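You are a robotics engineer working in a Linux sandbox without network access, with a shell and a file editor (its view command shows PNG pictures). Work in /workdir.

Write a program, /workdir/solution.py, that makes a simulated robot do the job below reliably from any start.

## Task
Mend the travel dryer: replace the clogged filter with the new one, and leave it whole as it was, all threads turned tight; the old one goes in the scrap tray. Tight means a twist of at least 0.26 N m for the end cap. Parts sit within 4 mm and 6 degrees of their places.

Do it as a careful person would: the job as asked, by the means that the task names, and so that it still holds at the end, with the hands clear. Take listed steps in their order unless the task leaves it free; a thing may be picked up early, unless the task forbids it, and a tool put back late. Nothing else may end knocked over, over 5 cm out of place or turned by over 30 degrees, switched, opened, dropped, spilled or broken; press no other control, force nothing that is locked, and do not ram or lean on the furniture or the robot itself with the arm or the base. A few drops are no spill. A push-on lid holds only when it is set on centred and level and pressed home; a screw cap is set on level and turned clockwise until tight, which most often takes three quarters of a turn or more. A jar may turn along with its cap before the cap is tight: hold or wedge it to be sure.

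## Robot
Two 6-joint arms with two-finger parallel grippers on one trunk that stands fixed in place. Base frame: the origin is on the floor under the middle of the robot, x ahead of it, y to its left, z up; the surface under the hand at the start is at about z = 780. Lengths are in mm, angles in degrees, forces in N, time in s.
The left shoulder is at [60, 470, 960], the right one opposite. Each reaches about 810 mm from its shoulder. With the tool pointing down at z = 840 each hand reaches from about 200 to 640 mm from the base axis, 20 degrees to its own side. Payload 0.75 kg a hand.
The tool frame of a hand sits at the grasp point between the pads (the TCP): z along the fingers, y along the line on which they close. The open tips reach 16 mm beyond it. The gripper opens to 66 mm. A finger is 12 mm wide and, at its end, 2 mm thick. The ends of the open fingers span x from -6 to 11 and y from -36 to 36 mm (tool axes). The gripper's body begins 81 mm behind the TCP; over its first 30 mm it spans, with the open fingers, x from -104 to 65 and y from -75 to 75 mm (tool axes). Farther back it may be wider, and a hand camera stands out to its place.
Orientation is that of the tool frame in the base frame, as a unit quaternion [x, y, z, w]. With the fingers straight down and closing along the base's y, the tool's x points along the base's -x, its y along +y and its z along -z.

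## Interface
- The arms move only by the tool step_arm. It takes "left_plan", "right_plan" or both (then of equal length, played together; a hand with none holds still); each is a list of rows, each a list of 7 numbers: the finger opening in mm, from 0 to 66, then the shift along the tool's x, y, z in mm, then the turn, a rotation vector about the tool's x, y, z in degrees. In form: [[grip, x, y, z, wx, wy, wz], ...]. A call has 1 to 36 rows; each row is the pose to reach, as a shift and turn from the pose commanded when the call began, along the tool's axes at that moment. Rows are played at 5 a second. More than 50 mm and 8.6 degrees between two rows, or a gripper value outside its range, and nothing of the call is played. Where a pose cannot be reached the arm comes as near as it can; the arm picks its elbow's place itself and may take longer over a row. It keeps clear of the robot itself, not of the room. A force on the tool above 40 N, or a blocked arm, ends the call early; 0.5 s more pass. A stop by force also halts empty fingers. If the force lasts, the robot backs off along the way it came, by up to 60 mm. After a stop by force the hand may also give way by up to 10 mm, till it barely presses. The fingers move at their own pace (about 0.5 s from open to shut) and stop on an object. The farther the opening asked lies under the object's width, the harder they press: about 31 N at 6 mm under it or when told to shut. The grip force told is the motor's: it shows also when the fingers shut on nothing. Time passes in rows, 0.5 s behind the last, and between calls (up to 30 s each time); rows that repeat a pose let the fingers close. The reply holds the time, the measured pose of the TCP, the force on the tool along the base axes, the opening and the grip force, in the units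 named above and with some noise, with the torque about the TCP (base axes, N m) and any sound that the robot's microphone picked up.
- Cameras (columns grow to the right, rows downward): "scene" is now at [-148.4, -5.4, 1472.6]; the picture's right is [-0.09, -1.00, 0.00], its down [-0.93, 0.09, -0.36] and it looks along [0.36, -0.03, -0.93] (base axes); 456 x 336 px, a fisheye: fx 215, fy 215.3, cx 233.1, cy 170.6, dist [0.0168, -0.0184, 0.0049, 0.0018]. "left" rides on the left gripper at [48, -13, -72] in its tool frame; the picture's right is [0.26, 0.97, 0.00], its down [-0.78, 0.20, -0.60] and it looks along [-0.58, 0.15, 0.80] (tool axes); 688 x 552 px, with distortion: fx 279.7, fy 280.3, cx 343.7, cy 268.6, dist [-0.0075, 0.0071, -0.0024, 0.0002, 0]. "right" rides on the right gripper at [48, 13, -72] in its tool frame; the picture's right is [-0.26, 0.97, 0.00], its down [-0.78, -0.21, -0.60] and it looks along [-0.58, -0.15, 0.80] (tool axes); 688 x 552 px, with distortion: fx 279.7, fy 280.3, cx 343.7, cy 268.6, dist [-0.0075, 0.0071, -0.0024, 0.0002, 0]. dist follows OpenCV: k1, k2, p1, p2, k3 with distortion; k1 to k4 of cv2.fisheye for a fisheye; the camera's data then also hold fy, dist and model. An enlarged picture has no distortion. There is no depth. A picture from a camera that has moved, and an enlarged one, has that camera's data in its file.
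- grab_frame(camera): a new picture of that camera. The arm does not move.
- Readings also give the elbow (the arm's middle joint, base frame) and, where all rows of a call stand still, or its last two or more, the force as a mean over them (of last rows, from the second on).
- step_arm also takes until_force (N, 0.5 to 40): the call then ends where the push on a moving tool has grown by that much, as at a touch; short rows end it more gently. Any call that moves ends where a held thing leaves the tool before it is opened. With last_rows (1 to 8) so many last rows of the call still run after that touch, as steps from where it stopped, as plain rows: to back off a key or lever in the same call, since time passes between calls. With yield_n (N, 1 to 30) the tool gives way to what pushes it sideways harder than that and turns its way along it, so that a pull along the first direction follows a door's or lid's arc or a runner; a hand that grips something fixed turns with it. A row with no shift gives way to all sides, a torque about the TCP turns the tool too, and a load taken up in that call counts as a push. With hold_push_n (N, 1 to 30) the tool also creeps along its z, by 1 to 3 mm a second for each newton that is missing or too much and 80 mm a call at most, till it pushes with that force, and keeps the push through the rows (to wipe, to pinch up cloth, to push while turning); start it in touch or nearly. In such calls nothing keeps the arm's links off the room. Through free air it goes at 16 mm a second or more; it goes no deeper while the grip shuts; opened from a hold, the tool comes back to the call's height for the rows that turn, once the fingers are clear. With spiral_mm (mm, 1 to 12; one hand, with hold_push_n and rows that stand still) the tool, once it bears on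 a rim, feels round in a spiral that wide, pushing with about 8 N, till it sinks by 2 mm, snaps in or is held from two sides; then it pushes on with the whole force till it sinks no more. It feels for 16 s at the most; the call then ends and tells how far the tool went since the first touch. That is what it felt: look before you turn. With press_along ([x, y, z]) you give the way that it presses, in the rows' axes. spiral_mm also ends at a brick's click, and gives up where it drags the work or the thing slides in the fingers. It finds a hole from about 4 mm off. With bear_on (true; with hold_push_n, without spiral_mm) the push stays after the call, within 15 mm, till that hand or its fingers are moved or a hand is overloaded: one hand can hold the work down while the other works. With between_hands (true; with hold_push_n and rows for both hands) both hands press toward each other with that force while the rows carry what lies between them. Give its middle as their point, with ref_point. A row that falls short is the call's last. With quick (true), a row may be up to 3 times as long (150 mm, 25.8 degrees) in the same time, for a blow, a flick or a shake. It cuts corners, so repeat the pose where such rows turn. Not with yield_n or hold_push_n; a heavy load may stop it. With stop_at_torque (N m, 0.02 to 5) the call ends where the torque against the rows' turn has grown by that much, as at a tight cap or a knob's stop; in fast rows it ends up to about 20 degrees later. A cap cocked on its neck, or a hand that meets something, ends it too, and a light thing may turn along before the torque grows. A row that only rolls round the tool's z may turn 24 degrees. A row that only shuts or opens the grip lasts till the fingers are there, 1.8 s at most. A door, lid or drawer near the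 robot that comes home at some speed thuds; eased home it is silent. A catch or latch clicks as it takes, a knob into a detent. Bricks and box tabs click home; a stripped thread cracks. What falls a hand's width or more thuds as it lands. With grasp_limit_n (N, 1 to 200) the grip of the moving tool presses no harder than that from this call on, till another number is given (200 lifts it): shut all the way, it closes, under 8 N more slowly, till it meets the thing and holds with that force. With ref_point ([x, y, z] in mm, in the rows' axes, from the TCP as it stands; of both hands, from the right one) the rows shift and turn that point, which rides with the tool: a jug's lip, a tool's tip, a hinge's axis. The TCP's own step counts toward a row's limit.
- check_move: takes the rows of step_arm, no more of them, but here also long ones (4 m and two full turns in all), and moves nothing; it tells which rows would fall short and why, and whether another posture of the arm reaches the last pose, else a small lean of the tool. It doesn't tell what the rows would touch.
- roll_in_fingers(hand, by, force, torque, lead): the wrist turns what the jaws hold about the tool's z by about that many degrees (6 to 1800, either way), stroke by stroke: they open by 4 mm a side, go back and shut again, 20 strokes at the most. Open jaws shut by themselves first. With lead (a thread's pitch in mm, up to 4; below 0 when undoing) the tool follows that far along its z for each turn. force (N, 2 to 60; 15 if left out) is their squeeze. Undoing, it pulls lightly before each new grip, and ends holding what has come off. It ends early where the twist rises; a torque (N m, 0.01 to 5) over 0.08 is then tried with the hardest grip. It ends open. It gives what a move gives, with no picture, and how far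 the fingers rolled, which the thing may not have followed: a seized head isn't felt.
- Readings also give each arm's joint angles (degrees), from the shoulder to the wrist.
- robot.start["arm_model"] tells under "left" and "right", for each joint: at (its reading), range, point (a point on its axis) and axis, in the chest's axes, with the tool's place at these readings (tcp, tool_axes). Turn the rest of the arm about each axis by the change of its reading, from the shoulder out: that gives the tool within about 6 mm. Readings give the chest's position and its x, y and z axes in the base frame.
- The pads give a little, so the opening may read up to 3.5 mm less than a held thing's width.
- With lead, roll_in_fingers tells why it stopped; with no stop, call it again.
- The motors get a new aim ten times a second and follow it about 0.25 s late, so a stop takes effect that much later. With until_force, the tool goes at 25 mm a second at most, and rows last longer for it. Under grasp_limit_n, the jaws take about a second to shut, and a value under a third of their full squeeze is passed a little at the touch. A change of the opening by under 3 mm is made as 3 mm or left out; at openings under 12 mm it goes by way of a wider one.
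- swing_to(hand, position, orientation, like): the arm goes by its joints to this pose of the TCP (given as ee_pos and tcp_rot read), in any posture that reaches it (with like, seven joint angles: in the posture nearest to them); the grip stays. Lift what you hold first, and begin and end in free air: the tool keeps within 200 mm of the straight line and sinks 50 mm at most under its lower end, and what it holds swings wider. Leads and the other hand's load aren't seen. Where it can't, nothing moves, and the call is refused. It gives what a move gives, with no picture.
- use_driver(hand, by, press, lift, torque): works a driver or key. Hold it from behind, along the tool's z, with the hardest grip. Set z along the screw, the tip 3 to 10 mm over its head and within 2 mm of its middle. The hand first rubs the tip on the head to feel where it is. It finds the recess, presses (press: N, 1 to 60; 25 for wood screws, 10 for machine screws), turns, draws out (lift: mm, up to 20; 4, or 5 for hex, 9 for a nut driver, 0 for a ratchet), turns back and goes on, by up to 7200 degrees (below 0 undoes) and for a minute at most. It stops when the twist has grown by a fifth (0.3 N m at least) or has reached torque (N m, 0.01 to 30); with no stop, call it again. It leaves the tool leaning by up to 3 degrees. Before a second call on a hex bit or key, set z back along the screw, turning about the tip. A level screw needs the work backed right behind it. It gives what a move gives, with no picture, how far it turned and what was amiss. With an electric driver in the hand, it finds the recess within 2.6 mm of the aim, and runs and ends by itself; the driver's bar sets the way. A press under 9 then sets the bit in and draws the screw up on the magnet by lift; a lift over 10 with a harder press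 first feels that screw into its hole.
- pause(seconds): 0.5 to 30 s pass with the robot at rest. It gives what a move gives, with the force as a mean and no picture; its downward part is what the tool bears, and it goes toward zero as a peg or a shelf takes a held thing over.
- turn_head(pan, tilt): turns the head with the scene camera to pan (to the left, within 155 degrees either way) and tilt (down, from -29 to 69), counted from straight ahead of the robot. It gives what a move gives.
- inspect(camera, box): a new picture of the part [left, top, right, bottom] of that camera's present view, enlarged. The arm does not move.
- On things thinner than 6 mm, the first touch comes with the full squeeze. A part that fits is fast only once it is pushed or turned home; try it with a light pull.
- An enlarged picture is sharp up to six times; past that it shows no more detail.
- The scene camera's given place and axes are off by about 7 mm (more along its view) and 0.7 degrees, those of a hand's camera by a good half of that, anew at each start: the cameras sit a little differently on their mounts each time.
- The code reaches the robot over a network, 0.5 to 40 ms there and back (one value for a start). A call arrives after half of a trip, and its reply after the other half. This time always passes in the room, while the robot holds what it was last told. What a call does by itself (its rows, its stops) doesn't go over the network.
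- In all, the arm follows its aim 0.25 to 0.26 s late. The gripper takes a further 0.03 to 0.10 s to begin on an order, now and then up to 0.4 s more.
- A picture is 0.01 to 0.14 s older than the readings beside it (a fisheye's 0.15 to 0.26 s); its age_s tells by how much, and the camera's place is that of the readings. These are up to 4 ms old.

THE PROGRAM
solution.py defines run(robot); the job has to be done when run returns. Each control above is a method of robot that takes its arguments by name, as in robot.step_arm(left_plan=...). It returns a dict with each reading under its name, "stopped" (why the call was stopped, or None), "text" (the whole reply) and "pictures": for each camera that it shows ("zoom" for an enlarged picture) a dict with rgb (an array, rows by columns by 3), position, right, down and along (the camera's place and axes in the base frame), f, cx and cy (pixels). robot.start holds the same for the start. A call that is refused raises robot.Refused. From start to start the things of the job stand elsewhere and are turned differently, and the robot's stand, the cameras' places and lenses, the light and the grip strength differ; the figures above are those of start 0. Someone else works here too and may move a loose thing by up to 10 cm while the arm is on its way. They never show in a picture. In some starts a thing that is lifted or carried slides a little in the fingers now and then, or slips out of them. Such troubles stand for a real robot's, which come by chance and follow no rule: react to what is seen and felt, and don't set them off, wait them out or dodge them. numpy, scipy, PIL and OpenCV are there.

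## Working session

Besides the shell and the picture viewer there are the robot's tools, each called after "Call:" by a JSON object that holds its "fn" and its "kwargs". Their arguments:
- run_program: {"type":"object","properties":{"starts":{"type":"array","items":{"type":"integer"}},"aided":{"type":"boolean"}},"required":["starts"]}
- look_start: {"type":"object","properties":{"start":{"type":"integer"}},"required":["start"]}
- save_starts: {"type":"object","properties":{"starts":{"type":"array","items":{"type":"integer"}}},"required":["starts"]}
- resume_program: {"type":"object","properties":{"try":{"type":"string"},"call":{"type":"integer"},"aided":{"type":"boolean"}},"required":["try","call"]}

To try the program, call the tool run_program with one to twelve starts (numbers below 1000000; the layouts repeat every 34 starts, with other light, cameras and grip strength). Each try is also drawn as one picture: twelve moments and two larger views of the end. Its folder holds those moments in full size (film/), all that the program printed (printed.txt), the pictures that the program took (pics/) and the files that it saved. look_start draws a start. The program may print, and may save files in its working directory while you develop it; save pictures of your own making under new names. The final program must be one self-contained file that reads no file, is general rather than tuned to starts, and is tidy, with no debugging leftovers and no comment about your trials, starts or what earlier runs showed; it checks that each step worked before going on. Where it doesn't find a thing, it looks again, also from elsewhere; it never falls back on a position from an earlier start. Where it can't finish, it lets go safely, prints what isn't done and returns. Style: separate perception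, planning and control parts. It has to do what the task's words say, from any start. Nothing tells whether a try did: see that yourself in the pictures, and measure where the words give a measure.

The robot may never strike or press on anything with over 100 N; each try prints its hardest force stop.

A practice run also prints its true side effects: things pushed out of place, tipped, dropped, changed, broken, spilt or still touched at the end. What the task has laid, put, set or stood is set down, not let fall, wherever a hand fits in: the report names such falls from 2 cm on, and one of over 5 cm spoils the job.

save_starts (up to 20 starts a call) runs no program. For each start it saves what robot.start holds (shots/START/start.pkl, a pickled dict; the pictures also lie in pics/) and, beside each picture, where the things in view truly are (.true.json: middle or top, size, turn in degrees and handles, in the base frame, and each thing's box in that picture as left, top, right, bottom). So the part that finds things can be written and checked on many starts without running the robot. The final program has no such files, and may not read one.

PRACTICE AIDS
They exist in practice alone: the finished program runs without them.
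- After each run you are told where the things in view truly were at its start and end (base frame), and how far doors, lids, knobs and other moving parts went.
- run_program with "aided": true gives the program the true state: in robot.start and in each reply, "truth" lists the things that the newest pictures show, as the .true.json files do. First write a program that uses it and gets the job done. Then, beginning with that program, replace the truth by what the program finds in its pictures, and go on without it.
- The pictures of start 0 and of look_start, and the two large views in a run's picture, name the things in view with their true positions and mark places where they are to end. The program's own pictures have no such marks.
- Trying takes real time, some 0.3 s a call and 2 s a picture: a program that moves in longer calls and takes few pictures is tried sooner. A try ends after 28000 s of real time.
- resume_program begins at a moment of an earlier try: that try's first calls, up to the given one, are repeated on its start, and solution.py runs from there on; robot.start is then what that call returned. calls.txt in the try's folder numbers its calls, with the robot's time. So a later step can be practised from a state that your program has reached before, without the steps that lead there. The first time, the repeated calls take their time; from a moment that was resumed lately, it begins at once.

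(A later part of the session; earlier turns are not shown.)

```bash
cd /workdir; ls runs | tail -8; grep -E "stays|screwed" runs/040_*/dev.txt | head -80
```

```text
039_start142
039_start144
039_start145
039_start146
039_start148
039_start150
040_start142
040_start146
runs/040_start142/dev.txt: 38  screwed 1056 slant 0.2
runs/040_start142/dev.txt: 43   #11 dryer_stays q0.43 [437.2 163.8 920.8] d [0.1 0.6 0. ] tilt [-0.   0.1] tool [ 2.   0.5 45.9] [-0.3  0.5]
runs/040_start142/dev.txt: 43   #11 dryer_stays q0.44 [436.5 163.9 924.5] d [-0.2 -0.1  0.9] tilt [-0.1 -1.1] tool [ 1.3  0.3 42.3] [-0.5  1.6]
runs/040_start142/dev.txt: 43  stays -0.01 cap[436,164,958]/-83/1 cov[436,164,938]/-107/1 new[450,342,799]/-74/0 dry[420,107,877]/-107/1
runs/040_start142/dev.txt: 45   #12 dryer_stays q0.36 [437.8 163.3 921.2] d [0.7 0.1 0.4] tilt [0.2 0. ] tool [ 1.8  0.4 49.1] [0.  0.6]
runs/040_start142/dev.txt: 45   #12 dryer_stays q0.44 [437.2 163.5 927.8] d [-0.1 -0.   0.9] tilt [ 0.  -0.9] tool [ 1.3  0.1 42.5] [-0.3  1.5]
runs/040_start142/dev.txt: 45  stays -0.08 cap[437,164,961]/-83/1 cov[437,164,942]/-107/1 new[450,342,799]/-74/0 dry[420,106,881]/-107/1
runs/040_start142/dev.txt: 48   #13 dryer_stays q0.34 [437.6 163.5 920.8] d [ 0.5  0.2 -0. ] tilt [-0.  -0.2] tool [ 0.3 -0.2 53.6] [-0.2  0.5]
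runs/040_start142/dev.txt: 48   #13 dryer_stays q0.43 [438.2 163.3 932.2] d [-0.1 -0.1  1.1] tilt [-0.  -0.6] tool [ 0.8  0.1 42.2] [-0.3  1. ]
runs/040_start142/dev.txt: 48  stays -0.09 cap[438,164,965]/-83/0 cov[438,164,945]/-107/0 new[450,342,799]/-74/0 dry[421,106,885]/-107/0
runs/040_start142/dev.txt: 52   #14 dryer_stays q0.34 [439.1 164.5 920.7] d [ 2.   1.2 -0.1] tilt [0.  0.9] tool [ 2.  -0.6 58.3] [ 0.1 -0.5]
runs/040_start142/dev.txt: 52   #14 dryer_stays q0.41 [438.1 163.7 937. ] d [-0.2 -0.1  1.1] tilt [ 0.1 -0.2] tool [ 0.7 -0.  42. ] [-0.   0.6]
runs/040_start142/dev.txt: 52  stays -0.08 cap[438,164,970]/-83/0 cov[438,164,950]/-107/0 new[450,342,799]/-74/0 dry[421,106,890]/-107/0
runs/040_start142/dev.txt: 54   #15 dryer_stays q0.29 [437.9 164.  920.8] d [0.8 0.7 0. ] tilt [-0.2  0.1] tool [-0.6 -0.7 56.4] [-0.2  0.1]
runs/040_start142/dev.txt: 54   #15 dryer_stays q0.42 [439.2 163.7 935. ] d [-0.2 -0.1  1. ] tilt [0.1 0.2] tool [ 0.5 -0.1 42.2] [0.1 0.1]
runs/040_start142/dev.txt: 54  stays -0.13 cap[439,164,968]/-83/0 cov[439,164,948]/-107/0 new[450,342,799]/-74/0 dry[421,106,888]/-107/0
runs/040_start142/dev.txt: 55  screwed 771 slant 0.6
runs/040_start142/dev.txt: 64  screwed 461 slant 0.3
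runs/040_start142/dev.txt: 69  screwed 153 slant 0.1
runs/040_start142/dev.txt: 75   #18 dryer_stays q0.36 [439.  162.4 920.8] d [ 1.9 -0.9 -0. ] tilt [0.1 0.1] tool [ 1.5 -0.2 58.7] [0.1 0.1]
runs/040_start142/dev.txt: 75   #18 dryer_stays q0.35 [439.1 162.  931.2] d [-0.1  0.  -0.3] tilt [0.3 0.2] tool [ 1.8 -0.1 48.3] [ 0.2 -0.1]
runs/040_start142/dev.txt: 75  stays 0.01 cap[439,163,966]/97/0 cov[440,162,941]/-107/0 new[450,342,799]/-74/0 dry[421,106,880]/-107/0
runs/040_start142/dev.txt: 77   #19 dryer_stays q0.35 [438.7 161.7 920.8] d [ 1.6 -1.6  0. ] tilt [ 0. -0.] tool [ 1.3 -0.2 59.5] [0.  0.2]
runs/040_start142/dev.txt: 77   #19 dryer_stays q0.34 [438.9 161.3 932. ] d [-0.1 -0.  -0.3] tilt [0.7 0.2] tool [ 1.7 -0.2 48.3] [ 0.  -0.4]
runs/040_start142/dev.txt: 77  stays 0.02 cap[439,162,967]/97/1 cov[440,162,942]/-107/1 new[450,342,799]/-74/0 dry[421,105,881]/-107/1
runs/040_start142/dev.txt: 80   #20 dryer_stays q0.34 [438.5 159.  920.7] d [ 1.4 -4.2 -0.1] tilt [0.2 1. ] tool [ 2.8  0.1 63.7] [-0.7 -0.3]
runs/040_start142/dev.txt: 80   #20 dryer_stays q0.32 [438.2 160.1 936.2] d [-0.1 -0.1 -0.1] tilt [0.7 0.3] tool [ 1.6 -0.1 48.2] [ 0.1 -0.6]
runs/040_start142/dev.txt: 80  stays 0.01 cap[438,161,970]/96/1 cov[439,161,945]/-108/1 new[450,342,799]/-74/0 dry[420,105,885]/-108/1
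runs/040_start142/dev.txt: 84   #21 dryer_stays q0.35 [438.8 163.3 920.8] d [1.7 0.1 0. ] tilt [-0.1  0.2] tool [-0.8 -1.4 68.2] [-0.   0.3]
runs/040_start142/dev.txt: 84   #21 dryer_stays q0.33 [439.  160.8 940.7] d [-0.1 -0.1 -0.1] tilt [0.9 0.2] tool [ 1.5 -0.5 48.3] [ 0.4 -0.6]
runs/040_start142/dev.txt: 84  stays 0.03 cap[439,162,975]/96/1 cov[440,161,950]/-108/1 new[450,342,799]/-74/0 dry[420,105,889]/-108/1
runs/040_start142/dev.txt: 86   #22 dryer_stays q0.33 [439.3 162.2 920.8] d [ 2.2 -1.  -0. ] tilt [-0.1  0.2] tool [-1.  -1.2 66.3] [-0.1 -0.1]
runs/040_start142/dev.txt: 86   #22 dryer_stays q0.29 [439.4 160.1 938.7] d [-0.1 -0.1 -0.1] tilt [1.3 0.3] tool [ 1.  -0.4 48.4] [ 0.4 -1.4]
runs/040_start142/dev.txt: 86  stays 0.04 cap[440,161,973]/96/1 cov[440,161,948]/-108/1 new[450,342,799]/-74/0 dry[421,105,887]/-108/1
runs/040_start142/dev.txt: 97  screwed -157 slant 0.1
runs/040_start142/dev.txt:102    #24 dryer_stays q0.32 [438.3 162.8 920.8] d [ 1.2 -0.4  0. ] tilt [ 0.1 -0. ] tool [ 1.7 -0.4 54.2] [0.1 0.2]
runs/040_start142/dev.txt:102    #24 dryer_stays q0.27 [438.2 162.6 929.2] d [-0.1  0.  -0.1] tilt [-0.3 -0.3] tool [ 1.8 -0.3 45.9] [0.2 0.7]
runs/040_start142/dev.txt:102   stays 0.05 cap[438,164,963]/47/0 cov[438,162,932]/-110/0 new[450,342,799]/-74/0 dry[421,106,872]/-107/0
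runs/040_start142/dev.txt:105    #25 dryer_stays q0.32 [438.2 162.8 920.9] d [ 1.1 -0.4  0.1] tilt [ 0. -0.] tool [ 0.8 -0.1 61.3] [0.  0.1]
runs/040_start142/dev.txt:105    #25 dryer_stays q0.13 [439.2 161.7 936.2] d [ 0.1 -0.  -0.3] tilt [ 0.2 -0.3] tool [ 2.2 -0.5 46. ] [0.4 0.1]
runs/040_start142/dev.txt:105   stays 0.19 cap[439,163,970]/47/0 cov[438,162,932]/-110/0 new[450,342,799]/-74/0 dry[421,106,872]/-107/0
runs/040_start146/dev.txt: 40  screwed 1055 slant 0.7
runs/040_start146/dev.txt: 46   #10 dryer_stays q0.35 [410.2  24.1 921.7] d [2.2 0.5 0.2] tilt [-0.9  0.3] tool [10.7  0.1 46.8] [-0.4 14.6]
runs/040_start146/dev.txt: 46   #10 dryer_stays q0.49 [410.4  24.1 926. ] d [ 0.1 -0.2  2.3] tilt [-0.3  0.6] tool [ 9.6  0.1 42.6] [-0.2 15.2]
runs/040_start146/dev.txt: 46  stays -0.14 cap[412,28,957]/-47/1 cov[412,27,937]/-73/1 new[407,188,799]/-125/0 dry[428,-31,877]/-73/1
runs/040_start146/dev.txt: 48   #11 dryer_stays q0.28 [412.5  21.6 921.7] d [ 4.5 -2.   0.2] tilt [-0.5  0. ] tool [10.9  1.2 51.7] [-0.6 15.4]
runs/040_start146/dev.txt: 48   #11 dryer_stays q0.50 [411.4  23.1 930.8] d [ 0.1 -0.2  2.4] tilt [0.1 0.6] tool [10.   0.  42.5] [-0.1 16. ]
runs/040_start146/dev.txt: 48  stays -0.22 cap[413,26,962]/-47/1 cov[412,26,942]/-73/1 new[407,188,799]/-125/0 dry[429,-31,881]/-73/1
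runs/040_start146/dev.txt: 51   #12 dryer_stays q0.28 [413.6  20.  922. ] d [ 5.5 -3.6  0.5] tilt [0.1 0. ] tool [10.7  2.9 56.3] [-0.9 15.8]
runs/040_start146/dev.txt: 51   #12 dryer_stays q0.49 [411.2  23.1 935.5] d [ 0.1 -0.3  2.3] tilt [0.4 0.5] tool [10.1  0.4 42.4] [-0.4 16.2]
runs/040_start146/dev.txt: 51  stays -0.21 cap[412,26,966]/-47/1 cov[412,27,947]/-73/1 new[407,188,799]/-125/0 dry[429,-31,886]/-73/1
runs/040_start146/dev.txt: 53   #13 dryer_stays q0.21 [412.2  18.9 921.7] d [ 4.1 -4.7  0.3] tilt [ 0.5 -0.3] tool [10.8  2.1 60.2] [-1.1 16.3]
runs/040_start146/dev.txt: 53   #13 dryer_stays q0.48 [410.2  23.  938.9] d [ 0.1 -0.3  2.3] tilt [0.5 0.5] tool [10.2  0.1 42.6] [-0.3 16.3]
runs/040_start146/dev.txt: 53  stays -0.27 cap[412,26,970]/-47/1 cov[411,26,950]/-73/1 new[407,188,799]/-125/0 dry[428,-31,889]/-73/1
runs/040_start146/dev.txt: 58   #14 dryer_stays q0.49 [411.   22.3 922. ] d [ 2.9 -1.3  0.6] tilt [0.7 0.4] tool [10.8  0.4 42.2] [-0.4 17. ]
runs/040_start146/dev.txt: 58   #14 dryer_stays q0.49 [411.   22.3 922. ] d [ 0.1 -0.3  2.4] tilt [0.7 0.4] tool [10.8  0.4 42.3] [-0.4 17. ]
runs/040_start146/dev.txt: 58  stays 0.00 cap[412,25,953]/-47/1 cov[412,25,933]/-73/1 new[407,188,799]/-125/0 dry[429,-32,872]/-73/1
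runs/040_start146/dev.txt: 59  screwed 959 slant 1.0
runs/040_start146/dev.txt: 66  screwed 839 slant 0.3
runs/040_start146/dev.txt: 71  screwed 718 slant 0.2
runs/040_start146/dev.txt: 76  screwed 598 slant 0.2
runs/040_start146/dev.txt: 81  screwed 478 slant 0.5
runs/040_start146/dev.txt: 86  screwed 357 slant 0.3
runs/040_start146/dev.txt: 93  screwed 236 slant 0.4
runs/040_start146/dev.txt: 99   #21 dryer_stays q0.29 [411.3  22.2 921.7] d [ 3.2 -1.4  0.2] tilt [-0.4  0.5] tool [11.   0.6 53.3] [ 0.1 16.3]
runs/040_start146/dev.txt: 99   #21 dryer_stays q0.44 [408.8  21.8 928.2] d [-0.  -0.  -1.3] tilt [0.3 1.3] tool [11.6  0.6 46.4] [-0.7 16.9]
runs/040_start146/dev.txt: 99  stays -0.15 cap[412,26,963]/57/1 cov[412,25,939]/-73/1 new[407,188,799]/-125/0 dry[429,-32,879]/-73/1
runs/040_start146/dev.txt:103   #22 dryer_stays q0.23 [408.5  23.7 921.3] d [ 0.4  0.2 -0.2] tilt [ 0.3 -0.3] tool [14.7  1.5 57.9] [-0.2 15.4]
runs/040_start146/dev.txt:103   #22 dryer_stays q0.43 [408.2  22.6 933.1] d [-0.  -0.1 -1.2] tilt [0.4 1.4] tool [11.9  0.4 46.4] [-0.5 17. ]
runs/040_start146/dev.txt:103  stays -0.20 cap[412,27,968]/57/1 cov[412,26,944]/-73/1 new[407,188,799]/-125/0 dry[428,-30,883]/-73/1
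runs/040_start146/dev.txt:105   #23 dryer_stays q0.25 [408.5  23.9 921.3] d [ 0.4  0.4 -0.2] tilt [ 0.4 -0.8] tool [15.7  1.6 61. ] [-0.3 14.9]
runs/040_start146/dev.txt:105   #23 dryer_stays q0.42 [408.2  22.6 936.4] d [ 0.  -0.1 -1.2] tilt [0.4 1.3] tool [12.   0.3 46.4] [-0.6 17.1]
runs/040_start146/dev.txt:105  stays -0.17 cap[412,27,972]/57/1 cov[412,26,947]/-73/1 new[407,188,799]/-125/0 dry[428,-31,887]/-73/1
runs/040_start146/dev.txt:111   #24 dryer_stays q0.25 [408.8  24.3 921.5] d [0.7 0.8 0.1] tilt [-0.1 -0.8] tool [15.3  2.5 63.3] [ 0.  14.9]
runs/040_start146/dev.txt:111   #24 dryer_stays q0.42 [408.   22.3 938.8] d [ 0.  -0.1 -1.1] tilt [0.4 1.1] tool [11.8  0.6 46.4] [-0.7 16.8]
runs/040_start146/dev.txt:111  stays -0.18 cap[412,27,974]/56/1 cov[411,25,949]/-74/1 new[407,188,799]/-125/0 dry[428,-31,889]/-74/1
runs/040_start146/dev.txt:115   #25 dryer_stays q0.39 [408.5  22.1 921.5] d [ 0.4 -1.5  0.1] tilt [-0.2  1. ] tool [12.2  0.9 46.3] [-0.8 17.2]
runs/040_start146/dev.txt:115   #25 dryer_stays q0.43 [408.4  22.1 921.7] d [-0.  -0.1 -1.1] tilt [0.1 1.5] tool [12.3  0.8 46.1] [-1.1 17.6]
runs/040_start146/dev.txt:115  stays -0.04 cap[413,27,957]/56/1 cov[412,25,932]/-73/1 new[407,188,799]/-125/0 dry[428,-32,872]/-73/1
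runs/040_start146/dev.txt:122  screwed 115 slant 0.4
```

```bash
cd /workdir; wc -l dev/p_*.py; cat dev/mk.sh
```

```text
  250 dev/p_arm.py
   65 dev/p_finger.py
   69 dev/p_head.py
  577 dev/p_job.py
  194 dev/p_plan.py
  185 dev/p_round.py
  166 dev/p_scene.py
  113 dev/p_shapes.py
  124 dev/p_view.py
 1743 total
#!/bin/bash
# mk.sh [extra files]: final build without arguments; "x_dev.py" adds the logging hooks
cd /workdir/dev; cat p_head.py p_view.py p_finger.py p_round.py p_shapes.py p_scene.py p_plan.py p_arm.py p_job.py "$@" > ../solution.py; python3 -m pyflakes ../solution.py 2>/dev/null; python3 -m py_compile ../solution.py
```

```bash
cd /workdir; cat dev/p_head.py dev/p_job.py
```

```text
"""Replace the travel dryer's clogged filter.

The end cap is unscrewed and the mesh cover lifted off, and both are stood on the table. The clogged filter goes in the
scrap tray. Then the new filter, the cover and the cap go on, and the cap is turned tight.

Perception fits the outlines of the round parts to the pictures. Planning chooses the hand, its stance and the places
for parts. Control moves the soft arms. The job ties them together and takes up again after a step has gone wrong.
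Lengths are in mm, angles in degrees and forces in N; places are in the base frame unless it is said otherwise.
"""

from dataclasses import dataclass
from itertools import product

import cv2
import numpy as np
from scipy.spatial.transform import Rotation


# ======================================================================================================================
# Geometry
# ======================================================================================================================

UP = np.array([0.0, 0.0, 1.0])


def unit(v):
    return np.asarray(v, float) / np.linalg.norm(v)


def turn(vector):
    """Rotation matrix of a rotation vector in degrees."""
    return Rotation.from_rotvec(np.asarray(vector, float), degrees=True).as_matrix()


def turn_vector(matrix):
    return Rotation.from_matrix(matrix).as_rotvec(degrees=True)


def swing(a, b):
    """Rotation vector (degrees) of the shortest turn from direction a to direction b."""
    normal = np.cross(a, b)
    sine = np.linalg.norm(normal)
    return normal * np.degrees(np.arctan2(sine, np.dot(a, b))) / max(sine, 1e-12)


def angle_between(a, b):
    return float(np.linalg.norm(swing(a, b)))


def circle(radius, count):
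    """Points on a level circle round the origin."""
    angles = np.linspace(0, 2 * np.pi, count, endpoint=False)
    return radius * np.column_stack([np.cos(angles), np.sin(angles), 0 * angles])


def level_grid(reach, step):
    """A square grid of level offsets round the origin."""
    span = np.arange(-reach, reach + step / 2, step)
    return np.stack(np.meshgrid(span, span, [0.0], indexing="ij"), -1)[:, :, 0]


def level_distance(a, b):
    return float(np.linalg.norm((np.asarray(a) - b)[:2]))


def frame_about(axis):
    """Rotation matrix whose third column is the axis."""
    x = unit(np.cross(np.eye(3)[np.argmin(np.abs(axis))], axis))
    return np.column_stack([x, np.cross(axis, x), axis])


# ======================================================================================================================
# The job
# ======================================================================================================================

MENDED = [NEW_FILTER, COVER, CAP]
THREAD_TURN = 360 * THREAD_LENGTH / PITCH
TIGHT = 0.40                            # N m as read, for at least 0.26 in truth
FIRM = 40
OVERVIEW = (160, -520), (760, 640)
LOOKOUTS = (380, 60), (380, 330), (380, -210), (540, 200), (540, -100), (330, 520), (330, -420)
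SURE = 0.45                             # quality of a fit that shows a part to be there
LIKELY = 0.3                            # and of one that bears out a thing where it is expected
DISTINCT = 0.24                         # by how much the fit of a loose part has to beat chance
MOST_TROUBLES = 12


class Bench:
    """What is known of the things on the table, and the close looks that keep it up to date."""

    def __init__(self):
        self.fitted = [OLD_FILTER, COVER, CAP]      # innermost first
        self.loose = {}                             # placed shapes of the other parts, as far as they are known
        self.lost = {NEW_FILTER: None}              # where the rest were last seen
        self.dryer = self.handle = None             # the top of the dryer's body, and the way its handle points
        self.snags = np.zeros((0, 4))               # balls where the fingers last met something beside a part
        self.top = self.dryer_in_top = self.tray_in_top = self.leaflet_in_top = None

    @property
    def shift(self):
        """From places in the head's top view to places as the hand that last saw the dryer has them."""
        return (self.dryer - self.dryer_in_top) * [1, 1, 0]

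    @property
    def tray(self):
        return self.tray_in_top + self.shift

    @property
    def obstacles(self):
        leaflet = leaflet_obstacle(self.leaflet_in_top) + np.append(self.shift, 0)
        return np.vstack([dryer_obstacle(self.dryer, self.handle), leaflet, self.snags])

    @property
    def askew(self):
        """The parts that lie on the dryer without being fitted."""
        return [part for part, place in self.loose.items() if place.origin[2] > BODY_TOP - 20]

    def place_of(self, part):
        if part in self.fitted:
            return Placed(part.shape, self.dryer + part.seat * UP, UP)
        return self.loose[part]

    def parking(self, side, lean, part):
        taken = [place.origin - self.shift for place in self.loose.values()]
        spots = [(merit, spot + self.shift) for merit, spot in parking_spots(self.top, self.dryer_in_top, taken)]
        return plan_parking(side, lean, part, spots, self.obstacles)

    def forget(self, part):
        if part in self.fitted:
            self.fitted.remove(part)
        self.loose.pop(part, None)

    def lose(self, part, point):
        self.forget(part)
        self.lost[part] = point

    def size_up(self, arm):
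        """Find the dryer as it stands freely, and with it the hand's tilt. Returns the view and the fit."""
        view = arm.look(self.dryer)
        fit = locate_whole_dryer(view, Placed(BODY, [*self.dryer[:2], BODY_TOP], UP), (45, 18, 12))
        if fit.quality < LIKELY:
            arm.tilt = np.zeros(3)
            raise Trouble("the dryer isn't where it was")
        self.dryer = arm.learn_tilt(fit).origin
        return view, fit

    def check_fitted(self, view, dryer):
        """Make sure that the outermost part on the dryer is the one it should be."""
        if self.fitted and locate_on_dryer(view, dryer, self.fitted[-1]).quality < SURE:
            missing = self.fitted[-1]
            self.lose(missing, self.dryer)
            raise Trouble(f"the {missing.name} isn't on the dryer")

    def see_dryer(self, view, fitted, leeway):
        """Fit the dryer from near by, and follow it as it rocks in its stand."""
        fit = locate_dryer(view, Placed(BODY, self.dryer, UP), fitted, leeway)
        if fit.quality < 0.2:
            raise Trouble("the dryer isn't where it was")
        self.dryer = np.append(fit.at(THREAD_TOP)[:2], self.dryer[2])
        return fit

    def see_part(self, arm, part, radius):
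        known = self.place_of(part)
        view = arm.look(known.at(part.height / 2))
        if part in self.fitted:
            fit = locate_on_dryer(view, self.see_dryer(view, self.fitted, (radius, 4, 2)), part)
            there = fit.quality > SURE
        else:
            guess = Placed(part.shape, known.origin, known.axis if part in self.askew else UP)
            fit = self.loose[part] = locate(view, guess, (radius, min(radius, 15), 8))
            there = beyond_chance(view, fit) > DISTINCT
        if not there:
            self.lose(part, known.origin)
            raise Trouble(f"the {part.name} isn't where it was")
        return fit

    def see_cap(self, arm, cap):
        """The cap on its thread, between the open fingers."""
        view = arm.look(cap.origin)
        cap = locate(view, Placed(CAP.shape, cap.origin, UP), (8, 7, 7))
        if cap.quality < SURE:
            raise Trouble("the end cap isn't seen on its thread")
        return cap

    @staticmethod
    def see_held(arm, point=None, zoom=2.0):
        """Find how the held part lies in the fingers. Returns the view."""
        if not arm.holds:
            raise Trouble(f"the {arm.part.name} has slipped out")
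        view = arm.look(arm.carried.at(arm.part.height / 2) if point is None else point, zoom)
        fit = locate(view, arm.carried, (10, 10, 20))
        if fit.quality < LIKELY:
            raise Trouble(f"the {arm.part.name} isn't seen in the fingers")
        arm.held = fit.relative_to(*arm.pose)
        view.blockers.append(fit)
        return view

    def see_tray(self, arm):
        """The middle of the tray's floor, under the held part."""
        view = arm.look(self.tray, 1)
        view.blockers.append(arm.carried)
        middle = follow_tray(view, self.tray)
        if middle is None:
            raise Trouble("the scrap tray isn't where it was")
        return middle

    def held_over_dryer(self, arm):
        """Look at the held part and the dryer together. Returns how far it is off the axis and over the body."""
        view = self.see_held(arm, (arm.carried.origin + self.dryer) / 2, 1.7)
        dryer = self.see_dryer(view, [part for part in self.fitted if part is not arm.part], (4, 2.5, 1))
        return level_distance(arm.carried.origin, self.dryer), arm.carried.origin[2] - dryer.origin[2]

    def dryer_stays(self, arm):
        """By how much better the picture shows the dryer in its stand than hanging from the lifted cap."""
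        view = self.see_held(arm, (arm.carried.origin + self.dryer) / 2, 1.7)
        shape, cap = dryer_shape(self.fitted[:-1]), arm.carried
        standing = locate(view, Placed(shape, self.dryer, UP), (6, 2, 2))
        hanging = locate(view, Placed(shape, cap.at(-CAP.seat - THREAD_LENGTH / 2), cap.axis), (1, 3.5, 2))
        return standing.quality - hanging.quality


class Job:
    """The steps of the job. Each starts and ends with empty hands, so that any of them can be tried again."""

    def __init__(self, robot):
        self.rig = Rig(robot)
        self.arms = {side: Arm(self.rig, side) for side in SHOULDERS}
        self.bench = Bench()
        self.scrapped = self.tight = self.cocked = False
        self.screwed = THREAD_TURN      # how far the cap is turned onto its thread

    # Looking over the table

    def use(self, side):
        """This arm, with the other one out of its way."""
        for other in self.arms.values():
            if other.side != side:
                other.withdraw()
        return self.arms[side]

    def overviews(self, near=None):
        """Top views of the table: the head's, then those of the hands, beginning over this point."""
        yield self.bench.top
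        for place in ([] if near is None else [near[:2]]) + list(LOOKOUTS):
            point = np.append(place, TABLE)
            for side in nearest_first(point):
                if not self.arms[side].part and in_reach(side, *lookout(side, point)):
                    arm = self.use(side)
                    arm.travel(*lookout(side, point))
                    yield TopView([arm.look(point, 1)], *OVERVIEW)

    def look_for(self, name, finder):
        for top in self.overviews():
            found = finder(top)
            if found is not None:
                return top, found
        raise Trouble(f"the {name} isn't found")

    def survey(self):
        bench = self.bench
        for arm in self.arms.values():
            arm.withdraw()
        self.rig.call("turn_head", pan=4, tilt=52)
        wide = View(self.rig.picture("scene"))
        tiles = [View(self.rig.picture("scene", wide.project([390, y, TABLE + 20]), np.full(2, 120), wide.size))
                 for y in (-280, 60, 400)]
        bench.top = TopView(tiles, *OVERVIEW)
        for arm in self.arms.values():
            if arm.camera is None:
                arm.calibrate()
        bench.tray_in_top = self.look_for("scrap tray", find_tray)[1]
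        top, dryer = self.look_for("dryer", lambda top: find_dryer(top, bench.fitted))
        bench.handle = find_handle(top, dryer)
        bench.leaflet_in_top = find_leaflet(bench.top, dryer.origin)
        if bench.dryer is None or level_distance(dryer.origin, bench.dryer_in_top) > 10:
            bench.dryer = dryer.origin
        bench.dryer_in_top = dryer.origin

    def size_up(self, stance):
        """Look the dryer over with this hand, from a place that is true to the stance."""
        arm = self.use(stance.side)
        for _ in range(4):
            aimed = self.bench.dryer + THREAD_TOP * UP
            arm.travel(*Stance(stance.side, stance.lean).vantage(aimed))
            view, dryer = self.bench.size_up(arm)
            if level_distance(self.bench.dryer, aimed) < 12 and angle_between(dryer.axis, UP) < 2:
                break
        return view, dryer

    def search(self, part):
        """Find a part whose place isn't known."""
        last = self.bench.lost[part]
        by_dryer = last is not None and level_distance(last, self.bench.dryer) < 60
        if not (by_dryer and self.search_dryer(part) or self.search_table(part, last)):
            raise Trouble(f"the {part.name} isn't found")
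        del self.bench.lost[part]

    def search_dryer(self, part):
        bench, side = self.bench, nearest_first(self.bench.dryer)[0]
        if locate_on_dryer(*self.size_up(Stance(side, 25)), part).quality > SURE:
            bench.fitted.append(part)
            return True
        guess = Placed(part.shape, bench.dryer + (THREAD_TOP - 14) * UP, UP)
        fit = locate_askew(self.arms[side].look(guess.origin), guess, 25)
        if fit.quality > SURE + 0.1:
            bench.loose[part] = fit
        return part in bench.loose

    def search_table(self, part, near):
        """Go to each thing that looks like the part from afar, and make sure of it from near by."""
        bench = self.bench
        others = [place.origin for place in bench.loose.values()]
        for top in self.overviews(near):
            for guess in find_parts(top, part, near):
                if top is bench.top:
                    guess.origin += bench.shift
                stance = plan_carry(guess.at(part.pinch), guess.at(part.pinch), bench.obstacles)
                if stance is None or any(level_distance(guess.origin, other) < 30 for other in others):
                    continue
                arm = self.use(stance.side)
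                arm.travel(*stance.vantage(guess.at(part.pinch + 20)))
                view = arm.look(guess.at(part.height / 2))
                fit = identify(view, guess, (35, 15, 8))
                if fit.shape is part.shape and beyond_chance(view, fit) > DISTINCT:
                    bench.loose[part] = fit
                    return True
                others.append(guess.origin)
        return False

    # Taking and putting

    def reach_round(self, stance, part):
        """Bring the open fingers round a part. Returns the arm, and the part as seen from near by."""
        bench, arm = self.bench, self.use(stance.side)
        if part in bench.fitted:
            bench.check_fitted(*self.size_up(stance))
        else:
            for _ in range(3):
                aimed = bench.place_of(part).at(part.pinch)
                arm.travel(*stance.vantage(aimed))
                seen = bench.see_part(arm, part, 35).at(part.pinch)
                if part not in bench.askew and clearance(*stance.pose(seen), bench.obstacles) < 5:
                    raise Trouble(f"the hand has no room round the {part.name}")
                if level_distance(seen, aimed) < 15:
                    break
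        point = bench.place_of(part).at(part.pinch)
        arm.go(*stance.pose(point + 40 * UP))
        arm.creep(*stance.pose(point + 24 * UP))
        seen = bench.see_part(arm, part, 7)
        if not arm.lower(*stance.pose(seen.at(part.pinch)), 2.2):
            bench.snags = finger_obstacle(*arm.pose)
            raise Trouble(f"the fingers don't get round the {part.name}")
        return arm, seen

    def lift(self, arm):
        self.bench.forget(arm.part)
        self.draw_off(arm)
        arm.rise(arm.pose[0][2] + 35)
        self.bench.see_held(arm)

    def draw_off(self, arm):
        """Draw a held part that is round the spigot straight off it."""
        origin = arm.carried.origin
        way = self.bench.dryer[2] + THREAD_TOP + 6 - origin[2]
        if level_distance(origin, self.bench.dryer) < 40 and 0 < way < 50:
            tcp, axes = arm.pose
            if not arm.creep(tcp + way * UP, axes):
                raise Trouble(f"the {arm.part.name} doesn't come off")

    def take(self, part, stance):
        arm, seen = self.reach_round(stance, part)
        arm.grip(part, seen, part.squeeze)
        self.lift(arm)
        return arm

    def carry_stance(self, part, target):
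        stance = plan_carry(self.bench.place_of(part).at(part.pinch), target + part.pinch * UP, self.bench.obstacles)
        if stance is None:
            raise Trouble(f"no hand can carry the {part.name} there")
        return stance

    def hover(self, arm, spot):
        """Carry the held part to a little over a spot. Returns the stance in which it can be set down there."""
        rating = rated_stance(arm.side, arm.lean, spot + arm.part.pinch * UP, self.bench.obstacles)
        if rating is None:
            raise Trouble(f"the {arm.part.name} can't be set down there")
        arm.travel(*arm.holding_pose(rating[1], spot + 42 * UP))
        self.bench.see_held(arm)
        return rating[1]

    def set_down(self, arm, stance, spot):
        bench, part = self.bench, arm.part
        if level_distance(arm.carried.origin, spot) > 12:
            arm.go(*arm.holding_pose(stance, spot + 38 * UP), 8)
        arm.go(*arm.holding_pose(stance, spot + 20 * UP), 8)
        if not arm.touch_down(50, 4) or not arm.holds or arm.carried.origin[2] > spot[2] + 12:
            raise Trouble(f"the {part.name} doesn't come to stand")
        bench.loose[part] = arm.carried
        arm.open(min(part.width + 10, OPEN))
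        arm.rise(arm.pose[0][2] + 50)
        arm.open()
        bench.see_part(arm, part, 10)

    def park(self, arm):
        spot = self.bench.parking(arm.side, arm.lean, arm.part)
        if spot is None:
            raise Trouble(f"there is no room for the {arm.part.name}")
        self.set_down(arm, self.hover(arm, spot), spot)

    def bring(self, part, stance):
        """Fetch a part and lower it over the spigot till it bears."""
        bench = self.bench
        bench.check_fitted(*self.size_up(stance))
        arm = self.take(part, stance)

        def pose(height):
            if abs(arm.lean - stance.lean) > 10:
                raise Trouble(f"the {part.name} has turned in the fingers")
            return arm.holding_pose(Stance(arm.side, arm.lean), bench.dryer + height * UP)

        arm.travel(*pose(THREAD_TOP + 50))
        bench.held_over_dryer(arm)
        arm.go(*pose(THREAD_TOP + 32))
        arm.creep(*pose(THREAD_TOP + 16))
        bench.held_over_dryer(arm)
        arm.lower(*pose(THREAD_TOP + 2), 1.3)
        if part is not CAP:
            arm.creep(*pose(part.seat + 3))
        arm.touch_down(25, 4)
        aside, height = bench.held_over_dryer(arm)
        if aside > 3 or height - part.seat > (THREAD_LENGTH + 6 if part is CAP else 9):
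            raise Trouble(f"the {part.name} doesn't go on")
        bench.fitted.append(part)
        return arm

    # The cover and the filters

    def take_off(self, part):
        place = self.bench.place_of(part)
        for stance, lean in plan_take_off(place.at(part.pinch), place.axis):
            if self.bench.parking(stance.side, lean, part) is not None:
                return self.park(self.take(part, stance))
        raise Trouble(f"no hand can take the {part.name} off")

    def scrap_filter(self):
        bench = self.bench
        if level_distance(bench.place_of(OLD_FILTER).origin, bench.tray) > TRAY_SIZE.min() / 2:
            arm = self.take(OLD_FILTER, self.carry_stance(OLD_FILTER, bench.tray))
            stance = self.hover(arm, bench.tray)
            self.set_down(arm, stance, bench.see_tray(arm))
        self.scrapped = True

    def fit(self, part):
        arm = self.bring(part, self.carry_stance(part, self.bench.dryer))
        arm.open()
        arm.rise(arm.pose[0][2] + 50)
        self.bench.see_part(arm, part, 6)

    # The cap

    def strokes(self, suits=lambda stance: True):
        tilts = {side: arm.correction(self.bench.dryer) for side, arm in self.arms.items()}
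        for stance, sweep in plan_strokes(self.bench.dryer + (CAP.seat + CAP.pinch) * UP, tilts):
            if suits(stance):
                return stance, sweep
        raise Trouble("no hand can turn the end cap")

    def grip_anew(self, arm, stance, cap, squeeze):
        """Swing the open fingers round the cap to this stance, centre them and grip. Returns the cap as seen."""
        arm.spin(stance.swivel - arm.swivel, stance.upright)
        cap = self.bench.see_cap(arm, cap)
        goal, axes = stance.pose(cap.at(CAP.pinch))
        for _ in range(3):
            tcp, present = arm.pose
            error = cap.at(CAP.pinch) - tcp - present @ PINCH
            slant = swing(present @ stance.upright, UP)
            centred = np.linalg.norm(error[:2]) < 2.5 and error[2] < 5 and np.linalg.norm(slant) < 3
            if centred and error[2] > -2.5:
                break
            if stance.lean and abs(stance.swivel) > 20:
                # Arriving by the same swing each time leaves the joints' friction as it was.
                arm.spin(-0.5 * stance.swivel, stance.upright, error, slant)
                arm.spin(0.5 * stance.swivel, stance.upright)
                continue
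            if not centred:
                arm.go(goal + 25 * UP, axes)
            arm.creep(goal, axes)
        arm.grip(CAP, cap, squeeze)
        return cap

    def turn_cap(self, arm, angle, axis, pace, torque):
        """Turn the gripped cap along its thread, till it takes this torque. Returns whether it did."""
        before = arm.swivel
        stopped = arm.spin(angle, axis, PITCH * angle / 360 * UP, pace=pace, stop_at_torque=torque)
        self.screwed -= arm.swivel - before
        return bool(stopped)

    def comes_off(self, arm):
        """Lift the cap by little, till it is plain whether the dryer comes along. If it does, set it back."""
        tcp, axes = arm.pose
        for rise in (6, 10, 14):
            arm.creep(tcp + rise * UP, axes)
            evidence = self.bench.dryer_stays(arm)
            if evidence > 0.06:
                return True
            if evidence < -0.1:
                break
        arm.touch_down(40, 3)
        return False

    def unscrew(self):
        bench = self.bench
        stance, sweep = self.strokes(lambda stance: bench.parking(stance.side, stance.lean, CAP) is not None)
        arm, cap = self.reach_round(stance, CAP)
        for stroke in range(int(THREAD_TURN / sweep)):
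            cap = self.grip_anew(arm, Stance(stance.side, stance.lean, -sweep), cap, FIRM)
            if stroke == 0 and self.screwed > 90:
                self.turn_cap(arm, 25, stance.upright, 5, 0.8)
            angle = sweep - arm.swivel
            if self.screwed > 40 and abs(self.screwed - angle) < 30:
                # A cap that is let go of at the very end of its thread may tip off it.
                angle = self.screwed - 30
            stopped = self.turn_cap(arm, angle, stance.upright, 9, 0.2)
            if (stopped or self.screwed < 0) and self.comes_off(arm):
                self.screwed, self.cocked = 0.0, False
                self.lift(arm)
                return self.park(arm)
            arm.open()
        raise Trouble("the end cap doesn't come off")

    def screw_on(self):
        bench = self.bench
        if CAP in bench.fitted:
            stance, sweep = self.strokes()
            arm, cap = self.reach_round(stance, CAP)
            arm.grip(CAP, cap, CAP.squeeze)
        else:
            point = bench.place_of(CAP).at(CAP.pinch)
            stance, sweep = self.strokes(lambda stance: rated_stance(stance.side, stance.lean, point, bench.obstacles))
            arm = self.bring(CAP, rated_stance(stance.side, stance.lean, point, bench.obstacles)[1])
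        stopped = self.turn_cap(arm, -min(sweep, 90) - arm.swivel, arm.pose[1].T @ UP, 9, 0.15)
        for _ in range(int(THREAD_TURN / sweep)):
            cap = arm.carried
            arm.open()
            if not stopped:
                self.grip_anew(arm, Stance(stance.side, stance.lean, sweep), cap, CAP.squeeze)
                stopped = self.turn_cap(arm, -sweep - arm.swivel, stance.upright, 9, 0.15)
                continue
            self.grip_anew(arm, Stance(stance.side, stance.lean, 10), cap, FIRM)
            if self.tighten(arm, stance):
                arm.open()
                arm.rise(arm.pose[0][2] + 50)
                bench.check_fitted(*self.size_up(stance))
                self.tight = True
                return
            stopped = False
        raise Trouble("the end cap doesn't get tight")

    def tighten(self, arm, stance):
        """Turn the gripped cap on in small steps. Returns whether it got tight."""
        for _ in range(20):
            self.turn_cap(arm, -1.5, stance.upright, 9, 2 * TIGHT)
            if self.screwed < THREAD_TURN - 360 and arm.twist > TIGHT / 2:
                self.cocked = True
                raise Trouble("the end cap binds before it is down")
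            if arm.twist > TIGHT:
                return True
        return False

    # The whole

    def next_step(self):
        """Do the next thing that is missing."""
        bench, fitted = self.bench, self.bench.fitted
        holding = [arm for arm in self.arms.values() if arm.part]
        wrong = fitted != MENDED[:len(fitted)]
        if holding:
            self.park(holding[0])
        elif bench.lost:
            self.search(next(iter(bench.lost)))
        elif bench.askew:
            self.take_off(bench.askew[0])
        elif CAP in fitted and (wrong or self.cocked):
            self.unscrew()
        elif wrong and fitted != [OLD_FILTER]:
            self.take_off(fitted[-1])
        elif not self.scrapped:
            self.scrap_filter()
        elif len(fitted) < 2:
            self.fit(MENDED[len(fitted)])
        else:
            self.screw_on()

    def get_clear(self):
        """After a trouble: let go of what is on the dryer or has slipped out, and keep the rest."""
        for arm in self.arms.values():
            if arm.part and arm.part not in self.bench.fitted:
                if arm.holds:
                    self.draw_off(arm)
                    continue
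                self.bench.lose(arm.part, arm.pose[0])
            if arm.opening < OPEN:
                arm.open()

    def put_down(self, arm):
        """Get rid of a held part: on a parking place, or else on whatever is under the hand's place of rest."""
        if arm.part and not attempt(self.park, arm) and arm.part:
            arm.withdraw()
            arm.touch_down(arm.pose[0][2] - TABLE, 4)
            arm.open()

    def undone(self):
        steps = {"the clogged filter isn't in the scrap tray": self.scrapped,
                 **{f"the {part.name} isn't fitted": part in self.bench.fitted for part in MENDED},
                 "the end cap isn't tight": self.tight}
        return [step for step, done in steps.items() if not done]

    def work(self):
        self.get_clear()
        self.survey()
        while not self.tight:
            self.next_step()

    def do(self):
        for _ in range(MOST_TROUBLES):
            if attempt(self.work):
                break
        attempt(self.get_clear)
        for arm in self.arms.values():
            attempt(self.put_down, arm)
            attempt(arm.withdraw)
        print("Not done: " + "; ".join(self.undone()) + "." if self.undone() else "The dryer is mended.")


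def attempt(step, *arguments):
    """Returns whether the step went without trouble."""
    try:
        step(*arguments)
    except Trouble as trouble:
        print(f"Trouble: {trouble}.")
        return False
    return True


def run(robot):
    Job(robot).do()
```

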